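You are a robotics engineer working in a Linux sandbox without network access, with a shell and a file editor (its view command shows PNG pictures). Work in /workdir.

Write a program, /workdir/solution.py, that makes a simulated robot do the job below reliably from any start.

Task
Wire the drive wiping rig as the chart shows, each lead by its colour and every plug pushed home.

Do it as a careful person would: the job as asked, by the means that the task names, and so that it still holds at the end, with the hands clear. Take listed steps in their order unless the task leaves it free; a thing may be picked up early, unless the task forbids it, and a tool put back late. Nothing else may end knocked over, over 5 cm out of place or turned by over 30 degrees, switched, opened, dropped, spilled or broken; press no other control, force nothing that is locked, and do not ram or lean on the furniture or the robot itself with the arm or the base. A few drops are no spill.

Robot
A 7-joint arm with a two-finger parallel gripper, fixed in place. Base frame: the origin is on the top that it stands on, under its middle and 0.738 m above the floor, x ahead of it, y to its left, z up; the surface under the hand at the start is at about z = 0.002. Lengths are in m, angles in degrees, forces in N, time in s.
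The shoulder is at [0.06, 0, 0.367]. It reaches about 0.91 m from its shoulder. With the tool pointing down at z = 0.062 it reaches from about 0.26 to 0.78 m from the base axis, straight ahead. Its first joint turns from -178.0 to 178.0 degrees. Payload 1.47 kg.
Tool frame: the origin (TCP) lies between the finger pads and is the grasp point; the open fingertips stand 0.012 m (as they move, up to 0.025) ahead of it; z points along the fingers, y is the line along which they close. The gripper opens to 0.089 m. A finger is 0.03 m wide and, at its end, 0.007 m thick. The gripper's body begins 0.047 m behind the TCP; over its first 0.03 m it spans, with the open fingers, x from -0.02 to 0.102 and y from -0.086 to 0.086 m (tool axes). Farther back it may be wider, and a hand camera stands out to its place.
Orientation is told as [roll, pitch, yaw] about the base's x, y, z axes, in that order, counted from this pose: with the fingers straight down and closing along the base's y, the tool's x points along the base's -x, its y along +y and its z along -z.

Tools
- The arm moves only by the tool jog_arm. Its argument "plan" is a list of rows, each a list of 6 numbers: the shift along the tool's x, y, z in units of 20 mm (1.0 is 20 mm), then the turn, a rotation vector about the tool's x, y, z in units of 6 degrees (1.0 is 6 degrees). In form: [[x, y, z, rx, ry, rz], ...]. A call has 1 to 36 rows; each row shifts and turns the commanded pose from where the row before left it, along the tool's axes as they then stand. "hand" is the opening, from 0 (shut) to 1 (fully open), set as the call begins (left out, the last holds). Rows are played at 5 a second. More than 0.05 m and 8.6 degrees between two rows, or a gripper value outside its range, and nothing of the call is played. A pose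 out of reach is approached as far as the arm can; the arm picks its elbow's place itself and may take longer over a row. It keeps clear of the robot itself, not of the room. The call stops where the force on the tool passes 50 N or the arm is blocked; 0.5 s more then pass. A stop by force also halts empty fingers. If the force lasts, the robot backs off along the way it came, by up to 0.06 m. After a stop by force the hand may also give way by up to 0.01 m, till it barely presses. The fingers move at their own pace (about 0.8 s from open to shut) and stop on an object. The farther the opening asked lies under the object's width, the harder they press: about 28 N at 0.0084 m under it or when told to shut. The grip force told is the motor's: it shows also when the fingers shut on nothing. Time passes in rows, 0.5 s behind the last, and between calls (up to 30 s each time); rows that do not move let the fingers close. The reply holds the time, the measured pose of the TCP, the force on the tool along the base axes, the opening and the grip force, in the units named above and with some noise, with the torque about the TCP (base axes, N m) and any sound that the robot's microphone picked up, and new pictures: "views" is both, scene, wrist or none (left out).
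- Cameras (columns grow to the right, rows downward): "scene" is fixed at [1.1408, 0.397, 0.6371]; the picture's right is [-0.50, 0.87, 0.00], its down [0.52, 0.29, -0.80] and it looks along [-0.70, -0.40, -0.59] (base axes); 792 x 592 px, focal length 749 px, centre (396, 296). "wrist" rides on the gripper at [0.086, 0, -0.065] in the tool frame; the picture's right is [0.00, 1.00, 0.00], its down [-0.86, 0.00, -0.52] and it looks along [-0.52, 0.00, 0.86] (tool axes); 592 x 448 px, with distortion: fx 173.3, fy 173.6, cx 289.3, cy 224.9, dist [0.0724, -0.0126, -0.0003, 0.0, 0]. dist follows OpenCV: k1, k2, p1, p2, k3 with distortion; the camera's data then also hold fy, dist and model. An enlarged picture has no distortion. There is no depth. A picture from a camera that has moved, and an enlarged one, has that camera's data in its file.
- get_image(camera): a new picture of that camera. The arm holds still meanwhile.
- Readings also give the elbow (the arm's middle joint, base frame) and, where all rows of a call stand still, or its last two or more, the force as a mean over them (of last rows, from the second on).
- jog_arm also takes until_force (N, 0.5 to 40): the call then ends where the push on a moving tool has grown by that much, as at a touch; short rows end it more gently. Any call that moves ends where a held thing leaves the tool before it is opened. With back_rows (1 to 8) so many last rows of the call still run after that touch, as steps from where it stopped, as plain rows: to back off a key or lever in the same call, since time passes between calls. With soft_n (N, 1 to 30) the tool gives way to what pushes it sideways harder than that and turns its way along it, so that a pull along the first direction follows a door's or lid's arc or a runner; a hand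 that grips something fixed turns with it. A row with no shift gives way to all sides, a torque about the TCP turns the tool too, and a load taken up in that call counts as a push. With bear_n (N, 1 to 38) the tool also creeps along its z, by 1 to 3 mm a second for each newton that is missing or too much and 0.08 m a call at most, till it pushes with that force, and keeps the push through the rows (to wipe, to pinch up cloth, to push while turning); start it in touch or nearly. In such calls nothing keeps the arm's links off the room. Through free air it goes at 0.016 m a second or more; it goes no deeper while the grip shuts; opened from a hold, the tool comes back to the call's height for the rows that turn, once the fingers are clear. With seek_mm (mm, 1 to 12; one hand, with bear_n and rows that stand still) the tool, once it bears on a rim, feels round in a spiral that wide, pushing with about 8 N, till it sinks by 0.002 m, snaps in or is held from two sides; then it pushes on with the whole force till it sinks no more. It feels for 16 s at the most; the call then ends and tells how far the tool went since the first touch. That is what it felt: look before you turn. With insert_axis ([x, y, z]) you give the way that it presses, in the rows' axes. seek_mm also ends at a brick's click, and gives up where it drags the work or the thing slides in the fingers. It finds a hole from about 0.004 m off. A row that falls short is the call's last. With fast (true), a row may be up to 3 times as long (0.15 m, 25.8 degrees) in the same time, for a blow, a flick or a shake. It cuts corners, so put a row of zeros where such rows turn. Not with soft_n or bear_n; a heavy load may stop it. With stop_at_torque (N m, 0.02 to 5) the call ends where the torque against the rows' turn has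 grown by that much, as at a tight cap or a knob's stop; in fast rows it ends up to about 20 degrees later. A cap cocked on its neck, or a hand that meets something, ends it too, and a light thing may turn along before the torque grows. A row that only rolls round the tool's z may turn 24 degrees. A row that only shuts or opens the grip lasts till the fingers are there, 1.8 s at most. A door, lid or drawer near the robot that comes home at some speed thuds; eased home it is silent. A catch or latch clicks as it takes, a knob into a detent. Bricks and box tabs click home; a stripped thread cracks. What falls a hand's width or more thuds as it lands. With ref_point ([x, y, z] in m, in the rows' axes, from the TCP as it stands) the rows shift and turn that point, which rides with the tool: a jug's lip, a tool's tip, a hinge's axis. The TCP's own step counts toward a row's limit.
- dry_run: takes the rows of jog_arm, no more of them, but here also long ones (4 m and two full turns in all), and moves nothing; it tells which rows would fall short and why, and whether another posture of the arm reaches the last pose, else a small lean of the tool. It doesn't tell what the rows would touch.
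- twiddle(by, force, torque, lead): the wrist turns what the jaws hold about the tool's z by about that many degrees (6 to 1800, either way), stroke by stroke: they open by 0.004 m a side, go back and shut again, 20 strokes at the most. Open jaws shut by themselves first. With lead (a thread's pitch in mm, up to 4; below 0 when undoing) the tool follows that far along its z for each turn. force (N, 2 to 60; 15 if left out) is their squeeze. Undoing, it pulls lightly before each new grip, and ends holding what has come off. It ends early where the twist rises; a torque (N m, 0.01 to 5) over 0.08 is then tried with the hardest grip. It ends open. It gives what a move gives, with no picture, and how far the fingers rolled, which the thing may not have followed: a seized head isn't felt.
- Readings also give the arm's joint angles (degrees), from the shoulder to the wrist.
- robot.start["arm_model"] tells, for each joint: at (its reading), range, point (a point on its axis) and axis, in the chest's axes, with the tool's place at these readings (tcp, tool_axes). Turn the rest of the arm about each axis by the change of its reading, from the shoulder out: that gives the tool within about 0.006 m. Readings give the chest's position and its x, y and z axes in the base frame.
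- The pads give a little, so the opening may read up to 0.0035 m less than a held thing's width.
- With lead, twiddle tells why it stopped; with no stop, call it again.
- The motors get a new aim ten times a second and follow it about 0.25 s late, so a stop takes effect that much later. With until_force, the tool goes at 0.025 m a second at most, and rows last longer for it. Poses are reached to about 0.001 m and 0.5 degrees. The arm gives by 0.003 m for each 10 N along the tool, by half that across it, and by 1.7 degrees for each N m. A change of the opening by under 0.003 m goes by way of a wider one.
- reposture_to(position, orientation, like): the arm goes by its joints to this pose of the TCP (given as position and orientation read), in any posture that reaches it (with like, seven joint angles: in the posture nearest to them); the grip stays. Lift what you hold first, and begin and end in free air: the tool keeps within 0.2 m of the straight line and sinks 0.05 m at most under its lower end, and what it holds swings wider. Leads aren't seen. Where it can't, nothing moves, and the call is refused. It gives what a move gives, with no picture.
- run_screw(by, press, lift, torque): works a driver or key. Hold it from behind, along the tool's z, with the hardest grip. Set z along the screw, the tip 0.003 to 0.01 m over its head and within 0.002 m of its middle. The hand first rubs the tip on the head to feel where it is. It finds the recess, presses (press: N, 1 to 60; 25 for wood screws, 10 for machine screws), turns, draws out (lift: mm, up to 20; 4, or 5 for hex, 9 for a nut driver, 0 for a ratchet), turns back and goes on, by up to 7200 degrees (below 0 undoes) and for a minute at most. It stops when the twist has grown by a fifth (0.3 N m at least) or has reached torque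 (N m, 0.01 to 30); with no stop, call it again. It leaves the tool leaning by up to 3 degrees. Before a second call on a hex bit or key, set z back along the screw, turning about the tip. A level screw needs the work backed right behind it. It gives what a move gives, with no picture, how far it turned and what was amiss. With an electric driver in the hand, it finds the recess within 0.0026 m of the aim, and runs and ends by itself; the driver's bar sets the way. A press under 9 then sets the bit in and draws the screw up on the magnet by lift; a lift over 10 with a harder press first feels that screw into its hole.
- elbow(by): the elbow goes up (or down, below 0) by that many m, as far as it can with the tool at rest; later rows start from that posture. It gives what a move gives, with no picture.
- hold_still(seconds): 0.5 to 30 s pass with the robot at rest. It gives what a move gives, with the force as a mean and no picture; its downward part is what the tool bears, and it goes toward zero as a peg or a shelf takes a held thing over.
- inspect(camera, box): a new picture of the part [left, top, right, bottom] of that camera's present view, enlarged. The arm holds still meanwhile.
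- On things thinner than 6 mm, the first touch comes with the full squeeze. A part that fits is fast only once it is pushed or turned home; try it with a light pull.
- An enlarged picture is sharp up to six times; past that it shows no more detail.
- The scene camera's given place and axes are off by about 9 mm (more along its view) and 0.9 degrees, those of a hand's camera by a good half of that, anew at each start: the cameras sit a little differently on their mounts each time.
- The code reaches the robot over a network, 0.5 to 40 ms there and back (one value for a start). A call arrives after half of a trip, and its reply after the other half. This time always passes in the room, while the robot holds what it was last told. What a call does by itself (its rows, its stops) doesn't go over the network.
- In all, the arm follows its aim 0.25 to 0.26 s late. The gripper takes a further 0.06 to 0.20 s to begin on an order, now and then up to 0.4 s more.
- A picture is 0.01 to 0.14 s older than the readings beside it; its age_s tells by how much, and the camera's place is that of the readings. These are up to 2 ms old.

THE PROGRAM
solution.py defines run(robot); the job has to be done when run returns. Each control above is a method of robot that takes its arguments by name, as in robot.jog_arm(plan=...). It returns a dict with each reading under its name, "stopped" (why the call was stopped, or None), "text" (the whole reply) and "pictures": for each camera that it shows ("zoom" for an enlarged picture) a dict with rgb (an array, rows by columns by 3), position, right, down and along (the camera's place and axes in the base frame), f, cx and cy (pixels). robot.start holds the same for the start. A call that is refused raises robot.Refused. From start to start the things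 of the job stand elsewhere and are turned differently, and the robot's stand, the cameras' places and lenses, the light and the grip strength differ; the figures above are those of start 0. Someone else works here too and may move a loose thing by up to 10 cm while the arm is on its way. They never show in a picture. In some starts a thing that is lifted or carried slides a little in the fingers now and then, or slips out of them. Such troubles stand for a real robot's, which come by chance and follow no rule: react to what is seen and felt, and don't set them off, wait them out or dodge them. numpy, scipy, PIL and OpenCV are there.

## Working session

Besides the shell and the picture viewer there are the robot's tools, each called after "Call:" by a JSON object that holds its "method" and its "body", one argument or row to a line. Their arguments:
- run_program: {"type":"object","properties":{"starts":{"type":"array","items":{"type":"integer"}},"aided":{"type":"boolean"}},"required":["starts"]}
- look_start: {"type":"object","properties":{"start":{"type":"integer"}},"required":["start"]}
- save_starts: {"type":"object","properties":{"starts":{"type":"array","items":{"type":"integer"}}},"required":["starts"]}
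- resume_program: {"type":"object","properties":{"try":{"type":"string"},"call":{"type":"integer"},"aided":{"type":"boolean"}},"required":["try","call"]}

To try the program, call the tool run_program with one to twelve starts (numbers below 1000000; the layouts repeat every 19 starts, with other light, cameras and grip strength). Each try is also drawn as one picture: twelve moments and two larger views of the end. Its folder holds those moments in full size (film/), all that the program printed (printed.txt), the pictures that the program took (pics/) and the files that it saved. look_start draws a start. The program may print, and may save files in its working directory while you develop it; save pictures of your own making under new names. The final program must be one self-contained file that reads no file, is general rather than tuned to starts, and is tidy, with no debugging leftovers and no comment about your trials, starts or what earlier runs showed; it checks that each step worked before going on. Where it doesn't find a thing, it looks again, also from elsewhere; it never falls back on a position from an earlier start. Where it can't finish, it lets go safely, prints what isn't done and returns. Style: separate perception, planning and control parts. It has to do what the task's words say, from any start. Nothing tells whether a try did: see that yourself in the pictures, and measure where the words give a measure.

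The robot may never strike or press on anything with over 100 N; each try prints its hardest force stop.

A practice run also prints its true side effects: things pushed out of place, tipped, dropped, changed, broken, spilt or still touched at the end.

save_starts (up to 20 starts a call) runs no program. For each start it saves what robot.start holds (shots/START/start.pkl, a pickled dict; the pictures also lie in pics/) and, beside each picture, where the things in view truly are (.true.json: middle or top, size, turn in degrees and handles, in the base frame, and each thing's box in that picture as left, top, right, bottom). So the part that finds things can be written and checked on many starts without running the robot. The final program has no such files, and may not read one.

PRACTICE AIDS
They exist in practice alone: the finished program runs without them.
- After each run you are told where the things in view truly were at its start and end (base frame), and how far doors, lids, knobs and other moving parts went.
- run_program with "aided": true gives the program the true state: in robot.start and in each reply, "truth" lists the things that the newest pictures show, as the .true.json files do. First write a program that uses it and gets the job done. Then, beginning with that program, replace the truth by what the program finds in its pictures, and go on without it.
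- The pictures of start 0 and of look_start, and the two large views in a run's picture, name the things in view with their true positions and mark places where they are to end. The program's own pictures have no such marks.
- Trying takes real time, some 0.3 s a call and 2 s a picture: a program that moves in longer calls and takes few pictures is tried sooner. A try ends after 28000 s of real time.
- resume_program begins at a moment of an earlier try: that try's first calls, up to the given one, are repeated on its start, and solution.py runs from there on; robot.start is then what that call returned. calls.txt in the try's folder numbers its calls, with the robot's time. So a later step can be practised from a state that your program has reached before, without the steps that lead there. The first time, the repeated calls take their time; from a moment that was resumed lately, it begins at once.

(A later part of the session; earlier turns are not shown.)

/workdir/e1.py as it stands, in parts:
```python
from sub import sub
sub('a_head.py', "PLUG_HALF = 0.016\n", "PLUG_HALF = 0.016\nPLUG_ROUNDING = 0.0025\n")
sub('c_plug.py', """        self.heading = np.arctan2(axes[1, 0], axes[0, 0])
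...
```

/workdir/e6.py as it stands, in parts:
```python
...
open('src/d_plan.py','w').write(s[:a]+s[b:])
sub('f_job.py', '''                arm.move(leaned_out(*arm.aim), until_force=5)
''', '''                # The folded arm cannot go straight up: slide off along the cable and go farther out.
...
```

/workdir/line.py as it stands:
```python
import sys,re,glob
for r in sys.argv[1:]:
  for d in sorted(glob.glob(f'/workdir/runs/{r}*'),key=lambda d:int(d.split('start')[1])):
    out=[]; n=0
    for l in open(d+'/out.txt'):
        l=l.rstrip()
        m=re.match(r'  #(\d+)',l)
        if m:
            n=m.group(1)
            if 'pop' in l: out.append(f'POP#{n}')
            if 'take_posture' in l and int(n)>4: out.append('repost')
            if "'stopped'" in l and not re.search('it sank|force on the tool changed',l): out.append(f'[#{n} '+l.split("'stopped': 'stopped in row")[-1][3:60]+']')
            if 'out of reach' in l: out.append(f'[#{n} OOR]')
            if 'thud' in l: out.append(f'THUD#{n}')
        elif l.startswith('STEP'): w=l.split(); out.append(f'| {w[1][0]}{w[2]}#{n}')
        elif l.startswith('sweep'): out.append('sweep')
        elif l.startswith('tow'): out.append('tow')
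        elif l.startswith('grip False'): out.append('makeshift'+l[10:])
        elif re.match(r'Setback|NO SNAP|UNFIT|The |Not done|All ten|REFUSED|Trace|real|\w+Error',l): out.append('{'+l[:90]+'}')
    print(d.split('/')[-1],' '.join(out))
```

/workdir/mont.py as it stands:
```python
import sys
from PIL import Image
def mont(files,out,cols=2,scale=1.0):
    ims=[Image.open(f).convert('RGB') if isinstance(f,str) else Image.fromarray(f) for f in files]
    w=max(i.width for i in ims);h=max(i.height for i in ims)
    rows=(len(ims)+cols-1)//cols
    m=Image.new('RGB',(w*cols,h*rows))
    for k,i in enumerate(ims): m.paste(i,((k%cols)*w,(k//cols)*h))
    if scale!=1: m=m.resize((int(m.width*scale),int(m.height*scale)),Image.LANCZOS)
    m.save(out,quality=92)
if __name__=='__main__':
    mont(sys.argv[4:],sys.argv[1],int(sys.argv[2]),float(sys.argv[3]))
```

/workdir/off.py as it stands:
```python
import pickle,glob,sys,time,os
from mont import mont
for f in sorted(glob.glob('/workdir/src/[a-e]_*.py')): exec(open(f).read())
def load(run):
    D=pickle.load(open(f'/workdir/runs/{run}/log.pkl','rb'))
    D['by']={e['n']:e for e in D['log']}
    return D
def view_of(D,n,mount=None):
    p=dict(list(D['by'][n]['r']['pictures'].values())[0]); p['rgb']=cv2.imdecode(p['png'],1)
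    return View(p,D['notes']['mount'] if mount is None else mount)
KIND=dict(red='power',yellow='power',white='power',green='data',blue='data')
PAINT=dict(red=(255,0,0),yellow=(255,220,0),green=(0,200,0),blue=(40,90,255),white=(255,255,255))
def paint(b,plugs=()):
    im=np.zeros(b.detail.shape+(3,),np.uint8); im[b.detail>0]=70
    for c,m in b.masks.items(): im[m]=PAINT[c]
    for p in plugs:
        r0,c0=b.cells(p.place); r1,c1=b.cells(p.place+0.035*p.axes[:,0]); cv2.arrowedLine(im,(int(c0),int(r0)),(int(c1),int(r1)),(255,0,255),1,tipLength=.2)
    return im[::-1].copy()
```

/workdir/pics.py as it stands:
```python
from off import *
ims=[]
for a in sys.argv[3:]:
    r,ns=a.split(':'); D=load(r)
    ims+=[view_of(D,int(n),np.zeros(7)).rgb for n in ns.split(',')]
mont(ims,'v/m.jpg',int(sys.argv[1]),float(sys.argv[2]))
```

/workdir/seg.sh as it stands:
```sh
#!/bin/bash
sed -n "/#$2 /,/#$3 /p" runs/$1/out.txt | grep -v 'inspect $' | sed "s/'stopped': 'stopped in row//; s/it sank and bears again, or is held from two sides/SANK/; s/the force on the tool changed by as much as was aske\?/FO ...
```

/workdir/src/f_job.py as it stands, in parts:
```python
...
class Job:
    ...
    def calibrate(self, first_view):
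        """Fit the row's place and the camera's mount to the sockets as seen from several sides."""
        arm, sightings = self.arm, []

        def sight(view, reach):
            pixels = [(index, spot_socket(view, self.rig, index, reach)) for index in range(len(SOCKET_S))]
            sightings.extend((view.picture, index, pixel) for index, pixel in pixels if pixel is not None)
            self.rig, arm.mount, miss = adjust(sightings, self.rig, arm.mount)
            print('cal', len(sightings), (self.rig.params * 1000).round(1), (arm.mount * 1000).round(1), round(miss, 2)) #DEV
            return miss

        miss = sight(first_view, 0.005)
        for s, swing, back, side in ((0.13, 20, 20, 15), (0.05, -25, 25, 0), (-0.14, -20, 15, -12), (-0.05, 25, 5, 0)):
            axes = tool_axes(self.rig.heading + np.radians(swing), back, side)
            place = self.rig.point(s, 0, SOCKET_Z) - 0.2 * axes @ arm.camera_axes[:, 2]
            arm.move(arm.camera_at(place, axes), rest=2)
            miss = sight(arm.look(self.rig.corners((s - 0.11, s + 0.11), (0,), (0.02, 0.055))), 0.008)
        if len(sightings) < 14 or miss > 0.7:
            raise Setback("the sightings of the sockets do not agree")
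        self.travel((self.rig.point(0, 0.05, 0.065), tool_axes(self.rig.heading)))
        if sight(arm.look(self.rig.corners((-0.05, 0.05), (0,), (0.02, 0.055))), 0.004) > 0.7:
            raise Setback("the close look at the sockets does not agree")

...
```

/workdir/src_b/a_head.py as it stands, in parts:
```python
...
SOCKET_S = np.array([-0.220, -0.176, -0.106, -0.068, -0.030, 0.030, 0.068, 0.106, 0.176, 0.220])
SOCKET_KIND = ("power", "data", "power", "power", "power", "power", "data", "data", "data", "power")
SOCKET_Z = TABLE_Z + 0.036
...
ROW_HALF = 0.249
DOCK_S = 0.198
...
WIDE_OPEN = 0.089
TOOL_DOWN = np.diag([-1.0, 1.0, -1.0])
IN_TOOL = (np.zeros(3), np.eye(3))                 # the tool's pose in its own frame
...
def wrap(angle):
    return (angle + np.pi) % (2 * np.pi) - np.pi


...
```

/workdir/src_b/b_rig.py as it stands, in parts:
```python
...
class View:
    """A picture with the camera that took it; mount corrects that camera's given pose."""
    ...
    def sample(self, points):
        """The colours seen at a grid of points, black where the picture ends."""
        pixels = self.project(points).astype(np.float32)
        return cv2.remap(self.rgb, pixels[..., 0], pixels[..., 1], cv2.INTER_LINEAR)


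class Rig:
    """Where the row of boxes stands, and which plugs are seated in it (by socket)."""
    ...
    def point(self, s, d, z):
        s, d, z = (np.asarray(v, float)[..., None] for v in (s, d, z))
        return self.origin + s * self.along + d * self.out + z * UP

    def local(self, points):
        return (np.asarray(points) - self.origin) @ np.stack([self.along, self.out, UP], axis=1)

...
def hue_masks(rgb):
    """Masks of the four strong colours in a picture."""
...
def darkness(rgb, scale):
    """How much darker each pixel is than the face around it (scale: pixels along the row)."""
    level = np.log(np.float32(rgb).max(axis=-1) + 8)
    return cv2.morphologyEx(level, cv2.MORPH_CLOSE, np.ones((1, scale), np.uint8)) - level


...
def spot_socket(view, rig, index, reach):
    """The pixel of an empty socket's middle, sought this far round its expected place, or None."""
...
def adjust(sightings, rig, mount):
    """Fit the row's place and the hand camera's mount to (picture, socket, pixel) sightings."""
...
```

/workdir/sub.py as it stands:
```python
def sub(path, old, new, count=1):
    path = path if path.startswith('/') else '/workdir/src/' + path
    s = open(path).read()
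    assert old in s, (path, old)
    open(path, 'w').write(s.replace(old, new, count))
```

```bash
cd /workdir && ./seg.sh 027_start760179 1 24 | cut -c1-220; python3 line.py 027; cat src/b_rig.py
```

```text
 #1 rise/find_row t2 p[462.2 -23.9 360.2] o[0.0, -0.1, 0.0] F[ 0.6 1.1 -0.3] g88.7 
 #2 straighten_up/find_row t4 p[439.1 100. 360.1] o[-0.2, 0.0, 0.0] F[ 0.5 -0.6 0.3] g88.7 
 #3 take_posture/straighten_up t6 p[440.2 100.5 359.8] o[-0.2, 0.1, -90.0] F[-0.5 0.4 0.6] g88.7 
 #4 find_row/get_ready t8 p[488.6 72.8 171.3] o[0.5, -31.9, -90.4] F[ 0.6 0.2 -0.4] g88.7 
row score 0.3762484
cal 4 [518.8 -72.4 -0. 38. ] [-0. -1.2 1.5 1.3 -2.7 -5.5 0.7] 0.13
 #6 calibrate/get_ready t17 p[607.7 -31.9 130.3] o[15.8, -19.3, -75.4] F[ 0.2 0.2 -0.2] g88.7 
cal 7 [527. -70.3 -56. 37.9] [ 17.7 11.6 -2.2 53.6 -39.7 12.3 3.3] 0.63
 #8 calibrate/get_ready t19 p[605.6 -18.4 127.9] o[0.2, -25.0, -118.2] F[-0.5 -0.1 -0.3] g88.7 
cal 9 [514.2 -68.8 -80.7 37.8] [ 7.8 13.6 -7.6 63. -52. 25.5 14.2] 0.48
 #10 calibrate/get_ready t21 p[412.9 -24.6 135.1] o[-12.5, -14.8, -111.2] F[-0.2 0.3 -0. ] g88.7 
cal 9 [514.2 -68.8 -80.7 37.8] [ 7.8 13.6 -7.6 63. -52. 25.5 14.2] 0.48
 #12 calibrate/get_ready t24 p[453.8 -40.7 143.9] o[0.0, -5.0, -69.6] F[ 0.2 -0.1 0.3] g88.7 
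cal 11 [514.3 -70.9 -41.5 37.2] [ 4.2 8.9 -12.8 43.4 -33.1 7.6 43.2] 0.82
Looking again, as the sightings of the sockets do not agree.
 #14 rise/find_row t28 p[452.4 -40.1 360. ] o[0.1, -5.0, -69.6] F[-1.1 0.1 -0.8] g88.7 
 #15 straighten_up/find_row t29 p[441.3 87.3 359.8] o[0.0, -5.2, -69.6] F[ 0.2 -0.1 -0.6] g88.7 
 #16 take_posture/straighten_up t30 p[441.5 87.5 359.8] o[0.2, -0.2, -91.0] F[0.7 0. 0.4] g88.7 
 #17 find_row/get_ready t32 p[489. 60.1 172. ] o[-0.1, -31.9, -91.1] F[ 0.5 -0.5 -0.4] g88.7 
row score 0.3722957
cal 4 [520.4 -71.7 -1.7 38. ] [ 0. -0.3 0.4 0.4 1.8 3.6 0.2] 0.08
 #19 calibrate/get_ready t41 p[608.2 -31.8 129. ] o[15.8, -19.2, -75.2] F[ 0.2 0.3 -0.3] g88.7 
cal 7 [535.1 -77.1 -47.3 37.8] [ 21.4 19.2 3.7 64.9 -27.2 24.1 4.3] 0.69
 #21 calibrate/get_ready t43 p[613.4 -23.4 127.6] o[-0.2, -24.9, -117.6] F[-0.1 -0.4 0.1] g88.7 
cal 7 [535.1 -77.1 -47.3 37.8] [ 21.4 19.2 3.7 64.9 -27.2 24.1 4.3] 0.69
 #23 calibrate/get_ready t45 p[430.5 -35.6 134.7] o[-12.2, -14.7, -109.4] F[-0.5 -0.2 0.1] g88.7 
027_start760000 | r4#20 | r5#39 | w2#58 | w0#76 repost | b1#99 | b6#119 sweep | y9#141 | y3#160 | g8#180 | g7#198 sweep {All ten plugs are home.} {real time 483}
027_start760020 | r4#21 | r5#41 | y9#61 | y3#79 | g8#99 tow | g7#114 sweep | g8#136 | w0#154 sweep | w2#176 sweep | b1#200 | b6#221 sweep {All ten plugs are home.} {real time 532}
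027_start760039 | r4#21 | r5#40 | y9#58 | y3#76 | g8#94 tow | g7#109 | g8#130 | w0#148 sweep | w2#169 sweep | b1#189 | b6#209 sweep {All ten plugs are home.} {real time 509}
027_start760060 | r5#21 | r4#41 | g7#59 | g8#80 makeshift 18.5 | g8#95 | y9#116 sweep | y3#139 sweep | b1#160 | b6#180 | w2#201 | w0#219 tow | w0#233 {All ten plugs are home.} {real time 542}
027_start760079 | r5#21 | r4#40 | g7#60 | g8#78 makeshift 18.4 | g8#94 | y9#114 sweep | y3#137 sweep | b1#158 | b6#178 | w2#198 | w0#216 tow | w0#230 {All ten plugs are home.} {real time 525}
027_start760098 | r5#21 | r4#39 | g7#57 | g8#76 makeshift 18.5 | g8#91 | y9#109 sweep | y3#132 sweep | b1#154 | b6#175 | w2#196 | w0#216 tow | w0#230 {All ten plugs are home.} {real time 557}
027_start760117 | r5#21 | r4#41 | g7#62 | g8#81 makeshift 18.2 | g8#96 | y9#115 sweep | y3#138 sweep | b1#160 | b6#180 | w2#200 | w0#221 tow | w0#235 repost {All ten plugs are home.} {real time 556}
027_start760140 | r4#21 | r5#40 | w0#60 | w2#78 sweep | g7#101 | b6#120 sweep | b1#142 | g8#162 | y3#181 sweep {NO SNAP} {NO SNAP} | y9#211 | y3#230 sweep {All ten plugs are home.} {real time 586}
027_start760160 | r4#21 | r5#40 | w2#60 sweep | w0#81 | g7#101 | g8#120 tow | b1#137 | b6#158 sweep {Setback: something lies under the fingers beside the blue plug.} | b6#176 sweep | g8#197 | y9#216 sweep | y3#237 sweep {All ten plugs are home.} {real time 581}
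027_start760179 repost repost repost repost repost repost repost | r5#105 {NO SNAP} {Setback: the hand did not get to its place.} | r4#137 {NO SNAP} {NO SNAP} | w2#166 sweep | w0#186 {NO SNAP} {NO SNAP} | w0#213 {NO SNAP} {NO SNAP} | y9#243 {NO SNAP} {NO SNAP} | y3#270 sweep makeshift 15.2 | r4#288 {NO SNAP} {NO SNAP} | r5#317 {NO SNAP} {NO SNAP} | w0#345 {NO SNAP} {NO SNAP} | y9#372 {NO SNAP} {NO SNAP} | g7#399 tow | g8#414 {NO SNAP} {NO SNAP} | g8#442 {NO SNAP} {NO SNAP} | g7#469 sweep {NO SNAP} {NO SNAP} | r4#502 {NO SNAP} {NO SNAP} | b1#531 {NO SNAP} {NO SNAP} repost | r5#564 sweep {NO SNAP} {NO SNAP} | w0#600 {NO SNAP} {NO SNAP} | g8#627 sweep {NO SNAP} {NO SNAP} | g7#656 sweep {NO SNAP} {NO SNAP} | b6#688 | b1#706 {NO SNAP} {NO SNAP} | b1#735 {NO SNAP} {NO SNAP} | b1#764 {NO SNAP} {NO SNAP} | b1#794 {NO SNAP} {NO SNAP} THUD#822 repost | g7#827 sweep {NO SNAP} {NO SNAP} {Not done: socket 1 from the blue dock's end lacks its white plug.} {Not done: socket 2 from the blue dock's end lacks its blue plug.} {Not done: socket 4 from the blue dock's end lacks its yellow plug.} {Not done: socket 5 from the blue dock's end lacks its red plug.} {Not done: socket 6 from the blue dock's end lacks its red plug.} {Not done: socket 8 from the blue dock's end lacks its green plug.} {Not done: socket 9 from the blue dock's end lacks its green plug.} {Not done: socket 10 from the blue dock's end lacks its yellow plug.} {real time 2399}
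027_start760198 | r4#21 | r5#41 | w2#60 sweep | w0#80 | g7#99 | g8#118 makeshift 18.1 | b1#133 repost | b6#155 sweep {Setback: the blue plug has moved.} | b6#166 sweep | g8#189 | y9#209 sweep | y3#230 sweep {All ten plugs are home.} {real time 570}
027_start760217 | r4#21 | r5#41 | g7#63 | w2#85 sweep | w0#106 | g8#125 makeshift 18.4 | b1#142 repost | b6#165 sweep {Setback: something lies under the fingers beside the blue plug.} | b6#183 sweep | y9#206 | g8#226 | y3#246 sweep {All ten plugs are home.} {real time 569}
# ======================================================================================
# Perception
# ======================================================================================
class View:
    """A picture with the camera that took it; mount corrects that camera's given pose."""

    def __init__(self, picture, mount=np.zeros(7), fingers=()):
        self.picture = picture
        self.fingers = fingers
        self.rgb = np.ascontiguousarray(picture["rgb"], dtype=np.uint8)
        axes = np.stack([picture["right"], picture["down"], picture["along"]], axis=1)
        self.position = np.asarray(picture["position"]) + axes @ mount[:3]
        self.axes = axes @ Rotation.from_rotvec(mount[3:6]).as_matrix()
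        self.focal = np.array([picture["f"], picture.get("fy", picture["f"])]) * (1 + mount[6])
        self.centre = np.array([picture["cx"], picture["cy"]])
        self.dist = picture.get("dist", (0.0, 0.0))

    def project(self, points):
        """Pixels of base-frame points; those beside or behind the camera go far off the picture."""
        local = (np.asarray(points) - self.position) @ self.axes
        flat = local[..., :2] / np.maximum(local[..., 2:], 1e-6)
        r2 = np.minimum((flat ** 2).sum(-1, keepdims=True), 5.0)
        pixels = self.centre + self.focal * flat * (1 + self.dist[0] * r2 + self.dist[1] * r2 ** 2)
        return np.clip(pixels, -1e4, 1e4)

    def shows(self, points, margin=0):
        pixels = self.project(points)
        size = np.array(self.rgb.shape[1::-1])
        return np.all((pixels >= margin) & (pixels <= size - 1 - margin), axis=-1)

    def sample(self, points):
        """The colours seen at a grid of points, black where the picture ends."""
        pixels = self.project(points).astype(np.float32)
        return cv2.remap(self.rgb, pixels[..., 0], pixels[..., 1], cv2.INTER_LINEAR)


class Rig:
    """Where the row of boxes stands, and which plugs are seated in it (by socket)."""

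    def __init__(self, x, y, bearing, socket_z=SOCKET_Z):
        self.params = np.array([x, y, bearing, socket_z])
        self.origin = np.array([x, y, 0.0])
        self.along = unit(bearing)
        self.out = unit(bearing + np.pi / 2)
        self.heading = wrap(bearing - np.pi / 2)      # the way a plug points as it goes in
        self.socket_z = socket_z
        self.table_z = socket_z - (SOCKET_Z - TABLE_Z)
        self.seated = {}

    def point(self, s, d, z):
        s, d, z = (np.asarray(v, float)[..., None] for v in (s, d, z))
        return self.origin + s * self.along + d * self.out + z * UP

    def local(self, points):
        return (np.asarray(points) - self.origin) @ np.stack([self.along, self.out, UP], axis=1)

    def corners(self, s, d, z):
        return self.point(*np.meshgrid(s, d, z)).reshape(-1, 3)

    def socket(self, index):
        return self.point(SOCKET_S[index], 0.0, self.socket_z)

    def anchors(self, colour):
        """Where a lead is plugged in."""
        return [plug.place for plug in self.seated.values() if plug.colour == colour]


def hue_masks(rgb):
    """Masks of the four strong colours in a picture."""
    hue, sat, val = cv2.split(cv2.cvtColor(np.float32(rgb) / 255, cv2.COLOR_RGB2HSV))
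    lit = val > 0.12
    return {"red": lit & (sat > 0.42) & ((hue < 14) | (hue > 335)),
            "yellow": lit & (sat > 0.5) & (hue > 38) & (hue < 68),
            "green": lit & (sat > 0.3) & (hue > 90) & (hue < 165),
            "blue": lit & (sat > 0.4) & (hue > 195) & (hue < 245)}


def find_rig(view):
    """Rough place of the row from the tops of its two docks, or None."""
    cell, half = 0.005, 1.0
    ticks = np.arange(-half, half + cell / 2, cell)
    x, y = np.meshgrid(ticks, ticks)
    grid = np.stack([x, y, np.full_like(x, BOX_TOP)], axis=-1)
    masks = hue_masks(view.sample(grid))
    middle, apart = len(ticks) // 2, round(DOCK_S / cell)
    best = (0.35, None)
    for degrees in range(-180, 180):
        warp = cv2.getRotationMatrix2D((middle, middle), degrees, 1.0)
        fits = []
        for colour, shift in (("green", -apart), ("blue", apart)):
            turned = cv2.warpAffine(np.float32(masks[colour]), warp, x.shape)
            fit = cv2.blur(turned, (21, 17)) - 0.5 * cv2.blur(turned, (31, 27))
            fits.append(np.roll(np.maximum(fit, 0), shift, axis=1))
        score = np.sqrt(fits[0] * fits[1])
        row, column = np.unravel_index(score.argmax(), score.shape)
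        if score[row, column] > best[0]:
            bearing = np.radians(degrees)
            front = ticks[column] * unit(bearing) + (ticks[row] + 0.035) * unit(bearing + np.pi / 2)
            best = (score[row, column], Rig(front[0], front[1], bearing))
    return best[1]


def darkness(rgb, scale):
    """How much darker each pixel is than the face around it (scale: pixels along the row)."""
    level = np.log(np.float32(rgb).max(axis=-1) + 8)
    return cv2.morphologyEx(level, cv2.MORPH_CLOSE, np.ones((1, scale), np.uint8)) - level


def match_row(view, rough):
    """Refine the row's place by the pattern of its ten sockets and their labels, or None."""
    s, z = np.meshgrid(np.arange(-320, 321) / 1000, np.arange(-8, 23) / 1000)
    inner = np.abs(s[0]) <= 0.24
    beside = np.abs(s[:, inner, None] - SOCKET_S)
    widths = np.array([0.0065 if kind == "data" else 0.003 for kind in SOCKET_KIND])
    holes = (beside <= widths).any(axis=-1) & (np.abs(z[:, inner]) <= 0.003)
    labels = (beside <= 0.013).any(axis=-1) & (np.abs(z[:, inner] - 0.016) <= 0.005)
    pattern = cv2.GaussianBlur(np.float32(holes + 0.7 * labels), (0, 0), 1.2)
    best = (0.3, None)
    for swing in np.radians(np.arange(-6, 6.1, 0.5)):
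        for d in np.arange(-0.06, 0.061, 0.002):
            rig = Rig(*rough.point(0, d, 0)[:2], rough.params[2] + swing)
            dark = darkness(view.sample(rig.point(s, 0, SOCKET_Z + z)), 31)
            scores = cv2.matchTemplate(dark, pattern, cv2.TM_CCOEFF_NORMED)[0]
            if scores.max() > best[0]:
                shift = s[0, scores.argmax()] - s[0, inner][0]
                best = (scores.max(), Rig(*rig.point(shift, 0, 0)[:2], rig.params[2]))
    print('row score', best[0]) #DEV
    return best[1]


def peak(scores):
    """Column and row of the maximum to a part of a pixel, or None if it lies on the border."""
    v, u = np.unravel_index(scores.argmax(), scores.shape)
    if not (0 < u < scores.shape[1] - 1 and 0 < v < scores.shape[0] - 1):
        return None
    return np.array([at + (c - a) / (2 * (2 * b - a - c) + 1e-9)
                     for at, (a, b, c) in ((u, scores[v, u - 1:u + 2]), (v, scores[v - 1:v + 2, u]))])


def spot_socket(view, rig, index, reach):
    """The pixel of an empty socket's middle, sought this far round its expected place, or None."""
    cell = 0.00015
    pad = round(reach / cell)
    s, z = np.meshgrid(np.arange(-62 - pad, 63 + pad) * cell, np.arange(-40 - pad, 41 + pad) * cell)
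    patch = rig.point(SOCKET_S[index] + s, 0, rig.socket_z + z)
    if not view.shows(patch[pad:-pad, pad:-pad]).all():
        return None
    if SOCKET_KIND[index] == "power":
        outside = np.hypot(s, z) - 0.0034
    else:
        outside = np.maximum(np.abs(s) - 0.0066, np.abs(z) - 0.0029)
    rim = (np.tanh(outside / 0.0003) * np.exp(-(outside / 0.0012) ** 2))[pad:-pad, pad:-pad]
    rim = np.where(rim > 0, rim / rim[rim > 0].sum(), rim / -rim[rim < 0].sum())
    grey = np.float32(view.sample(patch)).mean(axis=-1)
    scores = cv2.matchTemplate(grey / (np.median(grey) + 1), np.float32(rim), cv2.TM_CCORR)
    found = peak(scores)
    if found is None or scores.max() < 0.2:
        return None
    ds, dz = (found - pad) * cell
    return view.project(rig.point(SOCKET_S[index] + ds, 0, rig.socket_z + dz))


def adjust(sightings, rig, mount):
    """Fit the row's place and the hand camera's mount to (picture, socket, pixel) sightings."""
    leeway = np.array([0.005, 0.005, 0.008, 0.01, 0.01, 0.01, 0.01])

    def errors(x):
        trial = Rig(*x[:4])
        misses = [(View(picture, x[4:]).project(trial.socket(index)) - pixel) / 0.3
                  for picture, index, pixel in sightings]
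        return np.concatenate(misses + [x[4:] / leeway, [(x[3] - SOCKET_Z) / 0.0005]])

    fit = least_squares(errors, np.r_[rig.params, mount], loss="soft_l1", f_scale=2.0, x_scale=0.001)
    return Rig(*fit.x[:4]), fit.x[4:], 0.3 * np.median(np.abs(fit.fun))


def block_corners(mask):
    """Corners of the largest solid block in a mask, clockwise from the top left, or None."""
    solid = cv2.morphologyEx(np.uint8(mask), cv2.MORPH_CLOSE, np.ones((13, 13), np.uint8))
    solid = cv2.morphologyEx(np.uint8(ndimage.binary_fill_holes(solid)), cv2.MORPH_OPEN,
                             np.ones((41, 41), np.uint8))
    labels, count = ndimage.label(solid)
    if not count:
        return None
    pixels = np.argwhere(labels == np.bincount(labels[labels > 0]).argmax())[:, ::-1]
    return np.array([pixels[(pixels @ way).argmax()] for way in ((-1, -1), (1, -1), (1, 1), (-1, 1))])


def read_chart(view, rig):
    """The colour that the chart gives each socket, or None if it can't be read for sure."""
    s, rise = np.meshgrid(np.arange(400, -400, -1) / 1000, np.arange(360, 100, -1) / 1000)
    flat = view.sample(rig.point(s, -0.16 - 0.47 * rise, 0.88 * rise))
    masks = hue_masks(flat)
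    blocks = [block_corners(masks[colour]) for colour in ("green", "blue")]
    if any(block is None for block in blocks):
        return None
    # The chart draws the row to scale; here in its own millimetres, down from the blocks' foot.
    drawn = [(x + dx, y) for x in (-193, 112) for dx, y in ((0, -87), (81, -87), (81, 0), (0, 0))]
    warp, _ = cv2.findHomography(np.float32(drawn), np.float32(np.vstack(blocks)))
    if warp is None:
        return None

    def colours(places):
        pixels = cv2.perspectiveTransform(np.float32([places]), warp)
        return np.float32(cv2.remap(cv2.medianBlur(flat, 5), pixels[..., 0], pixels[..., 1], cv2.INTER_LINEAR))

    paper = np.median(colours([(x, 16) for x in (-110, 0, 110, -153, 153)])[0], axis=0)
    dots = colours([(-772 * place, -14) for place in SOCKET_S]) / np.maximum(paper, 1) * 200
    found = hue_masks(dots)
    found["white"] = dots.min(axis=-1) > 160
    names = [[colour for colour, mask in found.items() if mask[0, i]] for i in range(len(SOCKET_S))]
    if any(len(name) != 1 for name in names):
        return None
    chart = [name[0] for name in names]
    for colour in set(chart):
        kinds = [kind for kind, name in zip(SOCKET_KIND, chart) if name == colour]
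        if len(kinds) != 2 or kinds[0] != kinds[1]:
            return None
    return chart
```

```bash
cd /workdir && grep -E 'row score|^cal|Looking' runs/027_start760179/out.txt | awk '/row score/||/Looking/{print prev; print} {prev=$0}' | grep -v '^Looking' | cut -c1-200; grep -h 'row score' runs/*/out.txt | awk '{printf "%.2f ",$3}'; python3 pics.py 1 1 027_start760179:5 027_start760160:5 027_start760198:5
```

```text
row score 0.3762484
cal 11 [514.3 -70.9 -41.5  37.2] [  4.2   8.9 -12.8  43.4 -33.1   7.6  43.2] 0.82
row score 0.3722957
cal 8 [542.1 -77.8 -26.4  36.9] [ 23.6  15.8   9.6  55.   -9.1  13.7 -12. ] 0.39
row score 0.37099665
cal 7 [486.7 -40.4 -33.   38.1] [  -2.4  -23.6  -38.   -24.7 -103.1   10.3   88.4] 0.52
row score 0.3
row score 0.3
row score 0.37357122
cal 7 [487.9 -42.2 -31.7  38.1] [ -2.6 -22.6 -35.9 -25.2 -98.8  10.8  82.9] 0.51
row score 0.3
row score 0.3
row score 0.36970338
cal 9 [509.2 -69.8 -77.8  44.4] [  8.1  19.3 -19.5  52.  -63.7  37.   47.4] 0.5
row score 0.3638367
0.53 0.48 0.59 0.55 0.58 0.54 0.43 0.56 0.57 0.54 0.43 0.42 0.43 0.40 0.42 0.41 0.42 0.41 0.63 0.56 0.53 0.44 0.60 0.67 0.58 0.44 0.47 0.33 0.60 0.59 0.58 0.51 0.53 0.60 0.45 0.46 0.64 0.57 0.44 0.70 0.48 0.69 0.54 0.58 0.56 0.50 0.60 0.62 0.57 0.61 0.54 0.58 0.55 0.54 0.65 0.56 0.61 0.38 0.62 0.57 0.56 0.46 0.37 0.50 0.62 0.63 0.53 0.56 0.67 0.35 0.38 0.63 0.36 0.58 0.51 0.38 0.58 0.55 0.67 0.38 0.41 0.58 0.49 0.53 0.39 0.43 0.61 0.62 0.44 0.68 0.38 0.37 0.37 0.30 0.37 0.30 0.37 0.36 0.66 0.57 
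```

View /workdir/v/m.jpg

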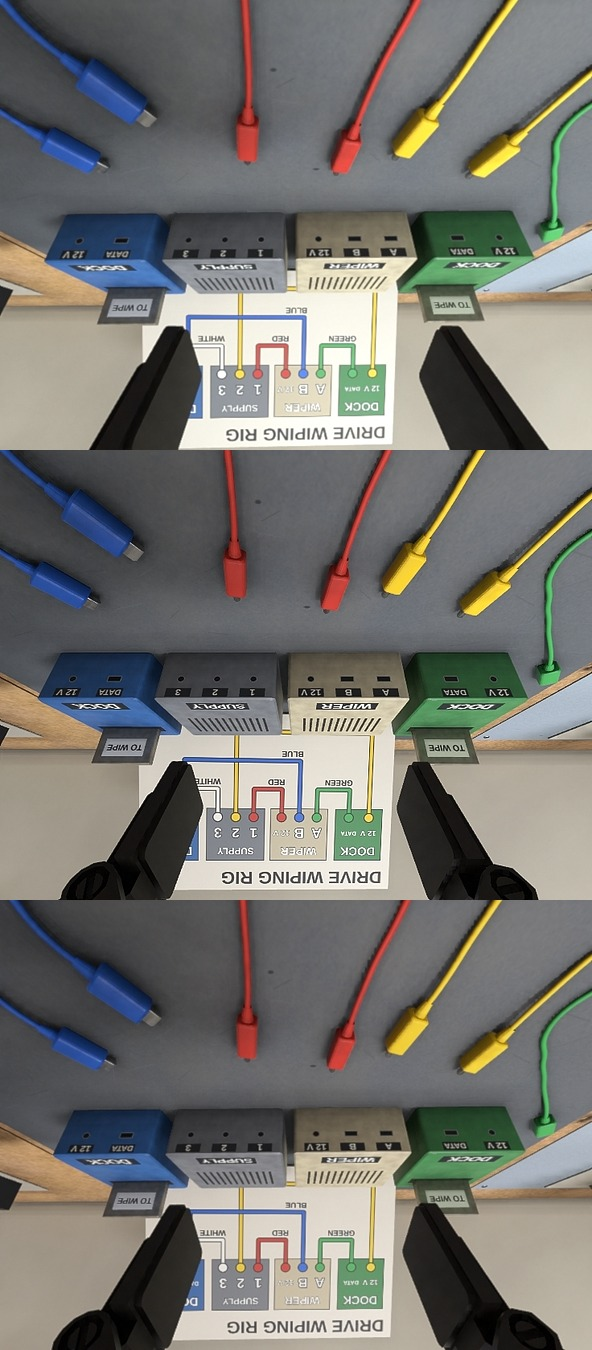

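```bash
cd /workdir && cat > t18.py <<'E'
from off import *
out=[]
for d in sorted(glob.glob('runs/0*')):
    run=os.path.basename(d)
    if not os.path.exists(d+'/log.pkl'): continue
    try: D=load(run)
    except Exception as e: print(run,e); continue
    if not isinstance(D,dict) or 'rig' not in D.get('notes',{}): continue
    pics=[]
    for e in D['log']:
        if e['name']=='inspect' and ('find_row' in e['who'] or 'calibrate' in e['who'] or 'locate' in e['who']): pics.append(e['r']['pictures']['zoom'])
    if len(pics)<6: continue
    out.append(dict(run=run,pics=pics[:6],rig=D['notes']['rig'],mount=D['notes']['mount']))
print(len(out))
pickle.dump(out,open('firstviews.pkl','wb'))
M=np.array([o['mount'] for o in out if o['run']!='027_start760179'])*1000
print(M.std(0).round(1),np.abs(M).max(0).round(1))
print([ (o['mount']*1000).round(1) for o in out if o['run']=='027_start760179'])
E
python3 t18.py; for f in runs/02[267]*/out.txt; do grep '^cal' $f | awk '{printf "%s ",$2; l=$NF} END{printf "m%s | ", l}'; done; nproc
```

```text
002_start0 list indices must be integers or slices, not str
003_start0 list indices must be integers or slices, not str
005_start0 list indices must be integers or slices, not str
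006_start0 list indices must be integers or slices, not str
81
[3.4 3.4 6.9 5.  5.7 5.3 4.2] [ 8.   8.9 15.4 17.2 14.6 12.7 12. ]
[array([ -9. ,  -1.8,  21.6,   5.2,  15.1,   2.6, -94.7])]
3 8 12 16 20 22 m0.18 | 10 15 19 23 27 29 m0.1 | 9 14 18 22 26 28 m0.19 | 9 14 18 22 26 28 m0.14 | 7 12 16 20 24 26 m0.22 | 3 8 12 16 20 22 m0.17 | 8 13 17 21 25 27 m0.16 | 10 15 19 23 27 29 m0.13 | 10 15 19 23 27 29 m0.21 | 10 15 19 23 27 29 m0.23 | 6 11 15 19 23 25 m0.13 | 10 15 19 23 27 29 m0.14 | 4 9 13 17 21 23 m0.18 | 4 9 13 17 21 23 m0.15 | 10 15 19 23 27 29 m0.16 | 3 8 12 16 20 22 m0.17 | 9 14 18 22 26 28 m0.14 | 7 12 16 20 24 26 m0.16 | 4 9 13 17 21 23 m0.31 | 8 13 17 21 25 27 m0.23 | 9 14 18 22 26 28 m0.21 | 10 15 19 23 27 29 m0.24 | 4 9 13 17 21 23 m0.14 | 4 9 13 17 21 23 m0.18 | 7 12 16 20 24 26 m0.22 | 8 13 17 21 25 27 m0.23 | 9 14 18 22 26 28 m0.11 | 3 8 12 16 20 22 m0.13 | 4 9 13 17 21 23 m0.14 | 10 15 19 23 27 29 m0.15 | 9 14 18 22 26 28 m0.18 | 7 12 16 20 24 26 m0.15 | 10 15 19 23 27 29 m0.21 | 4 7 9 9 11 4 7 7 7 8 3 7 7 7 7 3 7 7 7 7 4 7 8 8 9 4 6 8 11 14 15 m0.52 | 10 15 19 23 27 29 m0.22 | 9 14 18 22 26 28 m0.18 | 2
```

```bash
cd /workdir && cat > t19.py <<'E'
from off import *
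import time
def match_row(view, rough):
    s, z = np.meshgrid(np.arange(-240, 241) / 1000, np.arange(-8, 23) / 1000)
    beside = np.abs(s[..., None] - SOCKET_S)
    widths = np.array([0.0065 if kind == "data" else 0.003 for kind in SOCKET_KIND])
    holes = (beside <= widths).any(axis=-1) & (np.abs(z) <= 0.003)
    labels = (beside <= 0.013).any(axis=-1) & (np.abs(z - 0.016) <= 0.005)
    pattern = cv2.GaussianBlur(np.float32(holes + 0.7 * labels), (0, 0), 1.2)
    wide_s, wide_z = np.meshgrid(np.arange(-320, 321) / 1000, np.arange(-38, 53) / 1000)
    res=[]
    for swing in np.radians(np.arange(-6, 6.1, 0.5)):
        for d in np.arange(-0.075, 0.076, 0.003):
            rig = Rig(*rough.point(0, d, 0)[:2], rough.params[2] + swing)
            dark = darkness(view.sample(rig.point(wide_s, 0, SOCKET_Z + wide_z)), 31)
            scores = cv2.matchTemplate(dark, pattern, cv2.TM_CCOEFF_NORMED)
            for k in range(2):
                at=np.unravel_index(scores.argmax(), scores.shape)
                res.append((scores[at], Rig(*rig.point(wide_s[at]-s[0,0], 0, 0)[:2], rig.params[2], SOCKET_Z+wide_z[at]-z[0,0])))
                scores[:,max(0,at[1]-20):at[1]+20]=0
    return sorted(res,key=lambda r:-r[0])
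O=pickle.load(open('firstviews.pkl','rb'))
rng=np.random.default_rng(0)
for o in O:
    true=Rig(*o['rig']) if o['run']!='027_start760179' else Rig(0.477,-0.0625,0)
    p=dict(o['pics'][0]); p['rgb']=cv2.imdecode(p['png'],1); v=View(p)
    rough=Rig(*(true.params[:3]+rng.normal(size=3)*[0.015,0.015,0.02]))
    t=time.time(); res=match_row(v,rough); t=time.time()-t
    sc,r=res[0]
    other=next(a for a,b in res if abs(r.local(b.origin)[0])>0.02)
    n=sum(spot_socket(v,r,i,0.005) is not None for i in range(10))
    print(o['run'],f'{sc:.2f} other {other:.2f} n{n}',(true.local(r.origin)[:2]*1000).round(),round((r.socket_z-SOCKET_Z)*1000),round(np.degrees(wrap(r.heading-true.heading)),1),f'{t:.1f}s',flush=True)
E
timeout 570 python3 t19.py
```

```text
008_start0 0.60 other 0.43 n10 [-2. 10.] 2 -0.8 19.9s
008_start1 0.59 other 0.44 n9 [ 1. -2.] 3 0.4 17.3s
008_start10 0.65 other 0.43 n10 [ 3. -7.] -9 0.7 19.1s
008_start3 0.61 other 0.44 n10 [-1.  6.] -1 0.5 14.5s
010_start0 0.59 other 0.43 n10 [-2. 11.] 3 -0.9 15.3s
010_start1 0.59 other 0.43 n9 [ 1. -2.] 3 0.1 15.8s
010_start2 0.66 other 0.42 n10 [-3. 10.] -1 -0.1 19.0s
010_start3 0.62 other 0.44 n10 [0. 5.] -2 0.4 16.4s
010_start4 0.67 other 0.43 n10 [-4.  4.] 3 0.1 19.3s
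010_start5 0.68 other 0.43 n10 [-2.  8.] 6 -0.2 17.4s
010_start6 0.63 other 0.43 n10 [1. 6.] -2 -0.2 20.8s
011_start26 0.66 other 0.42 n10 [-1. 11.] 0 -0.1 21.2s
011_start27 0.62 other 0.43 n9 [-3.  7.] 4 -0.6 17.5s
011_start28 0.66 other 0.42 n10 [2. 5.] -7 -0.3 14.3s
011_start29 0.64 other 0.44 n10 [-9. -9.] -6 -0.7 13.4s
011_start30 0.64 other 0.44 n10 [-3. -6.] -10 0.7 13.4s
011_start31 0.63 other 0.45 n10 [  3. -13.] -2 0.4 13.2s
011_start32 0.62 other 0.42 n10 [-3. -7.] -3 -0.2 13.0s
011_start33 0.64 other 0.43 n10 [-4. -0.] 2 -0.5 22.7s
011_start34 0.59 other 0.44 n10 [ 5. -2.] -3 -0.3 14.9s
011_start35 0.57 other 0.43 n10 [3. 1.] 2 0.5 14.1s
011_start36 0.67 other 0.43 n10 [  2. -16.] -4 -0.3 14.8s
011_start37 0.65 other 0.44 n10 [-1. -4.] -7 -0.3 14.4s
012_start1001 0.65 other 0.42 n10 [-0.  4.] 4 0.3 15.2s
012_start10010 0.66 other 0.43 n10 [-4. -0.] -3 0.1 17.8s
012_start11011 0.64 other 0.44 n10 [-8.  2.] -2 -0.4 18.9s
012_start12012 0.64 other 0.43 n10 [3. 6.] 6 0.2 23.5s
012_start2002 0.71 other 0.42 n10 [-3.  7.] -2 0.2 16.6s
012_start3003 0.68 other 0.41 n10 [-2.  5.] -7 0.2 16.3s
012_start4004 0.68 other 0.41 n10 [ 2. -8.] -1 -0.6 17.5s
012_start5005 0.68 other 0.44 n10 [-9. -3.] -5 0.0 16.3s
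012_start6006 0.59 other 0.43 n10 [-1. -5.] -1 -0.8 18.2s
012_start7007 0.66 other 0.43 n10 [4. 1.] 4 -0.5 15.0s
012_start8008 0.64 other 0.42 n10 [-10.   4.] 5 -0.4 16.4s
```

```bash
cd /workdir && sed -i 's/np.arange(-6, 6.1, 0.5)/np.arange(-6, 7)/; s/0.076, 0.003/0.076, 0.005/; s/^for o in O:/for o in O[int(sys.argv[1])::2][::-1]:/' t19.py && (OMP_NUM_THREADS=1 timeout 560 python3 t19.py 0 > /tmp/a0.txt & OMP_NUM_THREADS=1 timeout 560 python3 t19.py 1 > /tmp/a1.txt; wait); cat /tmp/a0.txt /tmp/a1.txt | sort -k2 | awk 'NR<=14 || /760179/'; cat /tmp/a?.txt | wc -l; cat /tmp/a?.txt | awk '{print $5}' | sort | uniq -c;  cat /tmp/a?.txt | awk '{print $4}' | sort | tail -1
```

```text
026_start570060 0.46 other 0.43 n8 [ 0. -2.] -7 0.4 6.6s
015_start60 0.54 other 0.42 n10 [10. -0.] -1 -0.3 7.5s
027_start760140 0.56 other 0.42 n9 [-2. -6.] -4 0.2 5.3s
022_start380080 0.56 other 0.43 n8 [5. 2.] -6 -0.8 7.5s
015_start67 0.56 other 0.43 n8 [7. 1.] 0 -0.5 7.2s
026_start570280 0.57 other 0.41 n10 [7. 1.] -6 -0.1 5.0s
011_start35 0.57 other 0.43 n10 [ 2. -1.] 1 0.5 6.2s
010_start1 0.57 other 0.43 n10 [ 2. -5.] 1 0.2 5.2s
022_start380320 0.57 other 0.43 n10 [-0.  1.] 4 -0.3 7.1s
027_start760179 0.57 other 0.44 n10 [5. 7.] 9 0.4 5.1s
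027_start760000 0.57 other 0.44 n7 [ 2. -8.] 0 0.6 5.1s
011_start34 0.57 other 0.44 n8 [ 5. -0.] -2 -0.5 6.0s
026_start570180 0.58 other 0.42 n10 [0. 3.] -4 0.3 5.5s
027_start760217 0.58 other 0.42 n9 [4. 3.] 1 -1.3 5.1s
81
     69 n10
      1 n7
      5 n8
      6 n9
0.45
```

```bash
cd /workdir && cat > t20.py <<'E'
from off import *
O={o['run']:o for o in pickle.load(open('firstviews.pkl','rb'))}
ims=[]
for run in ('026_start570060','015_start60','027_start760000','012_start2002'):
    o=O[run]; rig=Rig(*o['rig'])
    p=dict(o['pics'][0]); p['rgb']=cv2.imdecode(p['png'],1); v=View(p,o['mount'])
    s,z=np.meshgrid(np.arange(-280, 281,.5) / 1000, np.arange(-38, 53,.5) / 1000)
    im=v.sample(rig.point(s,0,SOCKET_Z+z)); m=hue_masks(im)
    ims+=[im[::-1],np.dstack([np.clip(darkness(im,61)*200,0,255),m['green']*120,m['blue']*160]).astype(np.uint8)[::-1]]
cv2.imwrite('v/m.jpg',np.vstack(ims)[...,::-1])
E
python3 t20.py
```

```text
(no output)
```

View /workdir/v/m.jpg

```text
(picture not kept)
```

```bash
cd /workdir && python3 - <<'E'
s=open('t19.py').read()
s=s.replace('''            dark = darkness(view.sample(rig.point(wide_s, 0, SOCKET_Z + wide_z)), 31)
            scores = cv2.matchTemplate(dark, pattern, cv2.TM_CCOEFF_NORMED)
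''','''            faces = view.sample(rig.point(wide_s, 0, SOCKET_Z + wide_z))
            masks = hue_masks(faces)
            scores = (cv2.matchTemplate(np.minimum(darkness(faces, 31), 0.5), pattern, cv2.TM_CCOEFF_NORMED)
                      * cv2.matchTemplate(np.float32(masks["green"]) - masks["blue"], docks, cv2.TM_CCORR).clip(0))
''').replace("    res=[]\n","""    docks = np.float32(np.sign(s) * (np.abs(np.abs(s) - DOCK_S) < ROW_HALF - DOCK_S) * (z < -0.003))
    docks /= np.abs(docks).sum()
    res=[]
""")
open('t19.py','w').write(s)
E
(OMP_NUM_THREADS=1 timeout 560 python3 t19.py 0 > /tmp/a0.txt & OMP_NUM_THREADS=1 timeout 560 python3 t19.py 1 > /tmp/a1.txt; wait); cat /tmp/a0.txt /tmp/a1.txt | sort -k2 | awk 'NR<=10 || /760179/'; cat /tmp/a?.txt | wc -l; cat /tmp/a?.txt | awk '{print $5}' | sort | uniq -c;  cat /tmp/a?.txt | awk '{print $4}' | sort | tail -1
```

```text
026_start570060 0.50 other 0.33 n8 [ 0. -2.] -7 0.4 8.6s
012_start12012 0.53 other 0.29 n9 [3. 9.] 8 0.7 8.1s
011_start28 0.53 other 0.30 n10 [1. 3.] -9 0.1 6.4s
026_start570079 0.53 other 0.31 n10 [ -4. -12.] -10 1.4 8.2s
008_start0 0.53 other 0.32 n10 [-2.  8.] 0 -0.9 8.0s
010_start0 0.53 other 0.33 n10 [-1.  9.] 1 -1.4 7.7s
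022_start380080 0.53 other 0.33 n8 [5. 2.] -6 -0.8 6.0s
015_start67 0.53 other 0.33 n8 [7. 1.] 0 -0.5 7.6s
027_start760217 0.53 other 0.34 n9 [4. 3.] 1 -1.3 7.9s
010_start1 0.53 other 0.35 n10 [ 2. -5.] 1 0.2 7.9s
027_start760179 0.57 other 0.33 n10 [5. 7.] 8 0.4 6.3s
81
     68 n10
      1 n7
      5 n8
      7 n9
0.37
```

```bash
cd /workdir && cat > ed.py <<'E'
from sub import sub
s=open('src/b_rig.py').read()
a=s.index('def match_row'); b=s.index('def peak')
s=s[:a]+'''def match_row(view, rough):
    """Refine the row's place by the pattern of its sockets and their labels and by the docks' colours, or None."""
    s, z = np.meshgrid(np.arange(-240, 241) / 1000, np.arange(-8, 23) / 1000)
    beside = np.abs(s[..., None] - SOCKET_S)
    widths = np.array([0.0065 if kind == "data" else 0.003 for kind in SOCKET_KIND])
    holes = (beside <= widths).any(axis=-1) & (np.abs(z) <= 0.003)
    labels = (beside <= 0.013).any(axis=-1) & (np.abs(z - 0.016) <= 0.005)
    marks = cv2.GaussianBlur(np.float32(holes + 0.7 * labels), (0, 0), 1.2)
    docks = np.float32(np.sign(s) * (np.abs(np.abs(s) - DOCK_S) < ROW_HALF - DOCK_S) * (z < -0.003))
    docks /= np.abs(docks).sum()
    wide_s, wide_z = np.meshgrid(np.arange(-320, 321) / 1000, np.arange(-38, 53) / 1000)
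    best = (0.25, None)
    for swing in np.radians(np.arange(-6, 7)):
        for d in np.arange(-0.075, 0.076, 0.005):
            rig = Rig(*rough.point(0, d, 0)[:2], rough.params[2] + swing)
            faces = view.sample(rig.point(wide_s, 0, SOCKET_Z + wide_z))
            masks = hue_masks(faces)
            scores = (cv2.matchTemplate(np.minimum(darkness(faces, 31), 0.5), marks, cv2.TM_CCOEFF_NORMED)
                      * cv2.matchTemplate(np.float32(masks["green"]) - masks["blue"], docks, cv2.TM_CCORR).clip(0))
            at = np.unravel_index(scores.argmax(), scores.shape)
            if scores[at] > best[0]:
                middle = rig.point(wide_s[at] - s[0, 0], 0, SOCKET_Z + wide_z[at] - z[0, 0])
                best = (scores[at], Rig(middle[0], middle[1], rig.params[2], middle[2]))
    print('row score', best[0]) #DEV
    return best[1]


'''+s[b:]
open('src/b_rig.py','w').write(s)
sub('b_rig.py','''    leeway = np.array([0.005, 0.005, 0.008, 0.01, 0.01, 0.01, 0.01])

    def errors''','''
    def errors''')
sub('b_rig.py','x[4:] / leeway,','x[4:] / MOUNT_LEEWAY,')
sub('a_head.py','''TOOL_DOWN = np.diag''','''MOUNT_LEEWAY = np.array([0.005, 0.005, 0.008, 0.01, 0.01, 0.01, 0.01])   # the hand camera's place, turn and focus
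TOOL_DOWN = np.diag''')
sub('f_job.py','''        if len(sightings) < 14 or miss > 0.7:
''','''        sockets_seen = {index for _, index, _ in sightings}
        if len(sightings) < 14 or len(sockets_seen) < 8 or miss > 0.7 or np.abs(arm.mount / MOUNT_LEEWAY).max() > 5:
''')
E
python3 ed.py && sed -i 's/place, turn and focus/place, turn and scale/' src/a_head.py && cat > t21.py <<'E'
from off import *
O=pickle.load(open('firstviews.pkl','rb'))
rng=np.random.default_rng(5+int(sys.argv[1]))
import io,contextlib
for o in O[int(sys.argv[1])::2][::-1]:
    true=Rig(*o['rig']) if o['run']!='027_start760179' else Rig(0.477,-0.0625,0)
    P=[dict(p,rgb=cv2.imdecode(p['png'],1)) for p in o['pics']]
    rough=Rig(*(true.params[:3]+rng.normal(size=3)*[0.02,0.02,0.025]))
    with contextlib.redirect_stdout(io.StringIO()): rig=match_row(View(P[0]),rough)
    mount=np.zeros(7); S=[]; ns=[]
    for p,reach in zip(P[:5],(0.005,0.008,0.008,0.008,0.008)):
        v=View(p,mount)
        px=[(i,spot_socket(v,rig,i,reach)) for i in range(10)]
        S+=[(p,i,x) for i,x in px if x is not None]; ns.append(len(S))
        rig,mount,miss=adjust(S,rig,mount)
    print(o['run'],ns,len({i for _,i,_ in S}),f'{miss:.2f} {np.abs(mount/MOUNT_LEEWAY).max():.1f}',np.abs((rig.params-true.params)*[1000,1000,220,1000]).max().round(1),flush=True)
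E
(OMP_NUM_THREADS=1 timeout 560 python3 t21.py 0 > /tmp/a0.txt & OMP_NUM_THREADS=1 timeout 560 python3 t21.py 1 > /tmp/a1.txt; wait); cat /tmp/a?.txt | wc -l; cat /tmp/a?.txt | sort -k10 -n | tail -5; for c in 6 7 8 9; do cat /tmp/a?.txt | awk -v c=$c '{print $c}' | sort -n | sed -n '1p;$p' | tr '\n' ' '; echo; done; grep 760179 /tmp/a?.txt
```

```text
81
015_start60 [10, 15, 19, 23, 27] 10 0.11 1.4 1.8
022_start380040 [10, 15, 19, 23, 27] 10 0.15 1.0 1.8
026_start570098 [10, 15, 19, 23, 27] 10 0.13 0.9 1.8
022_start380000 [10, 15, 19, 23, 27] 10 0.24 1.8 1.9
012_start11011 [10, 15, 19, 23, 27] 10 0.10 1.0 2.3
24] 27] 
10 10 
0.07 0.33 
0.5 1.9 
/tmp/a0.txt:027_start760179 [10, 14, 18, 22, 27] 10 0.10 1.1 1.4
```

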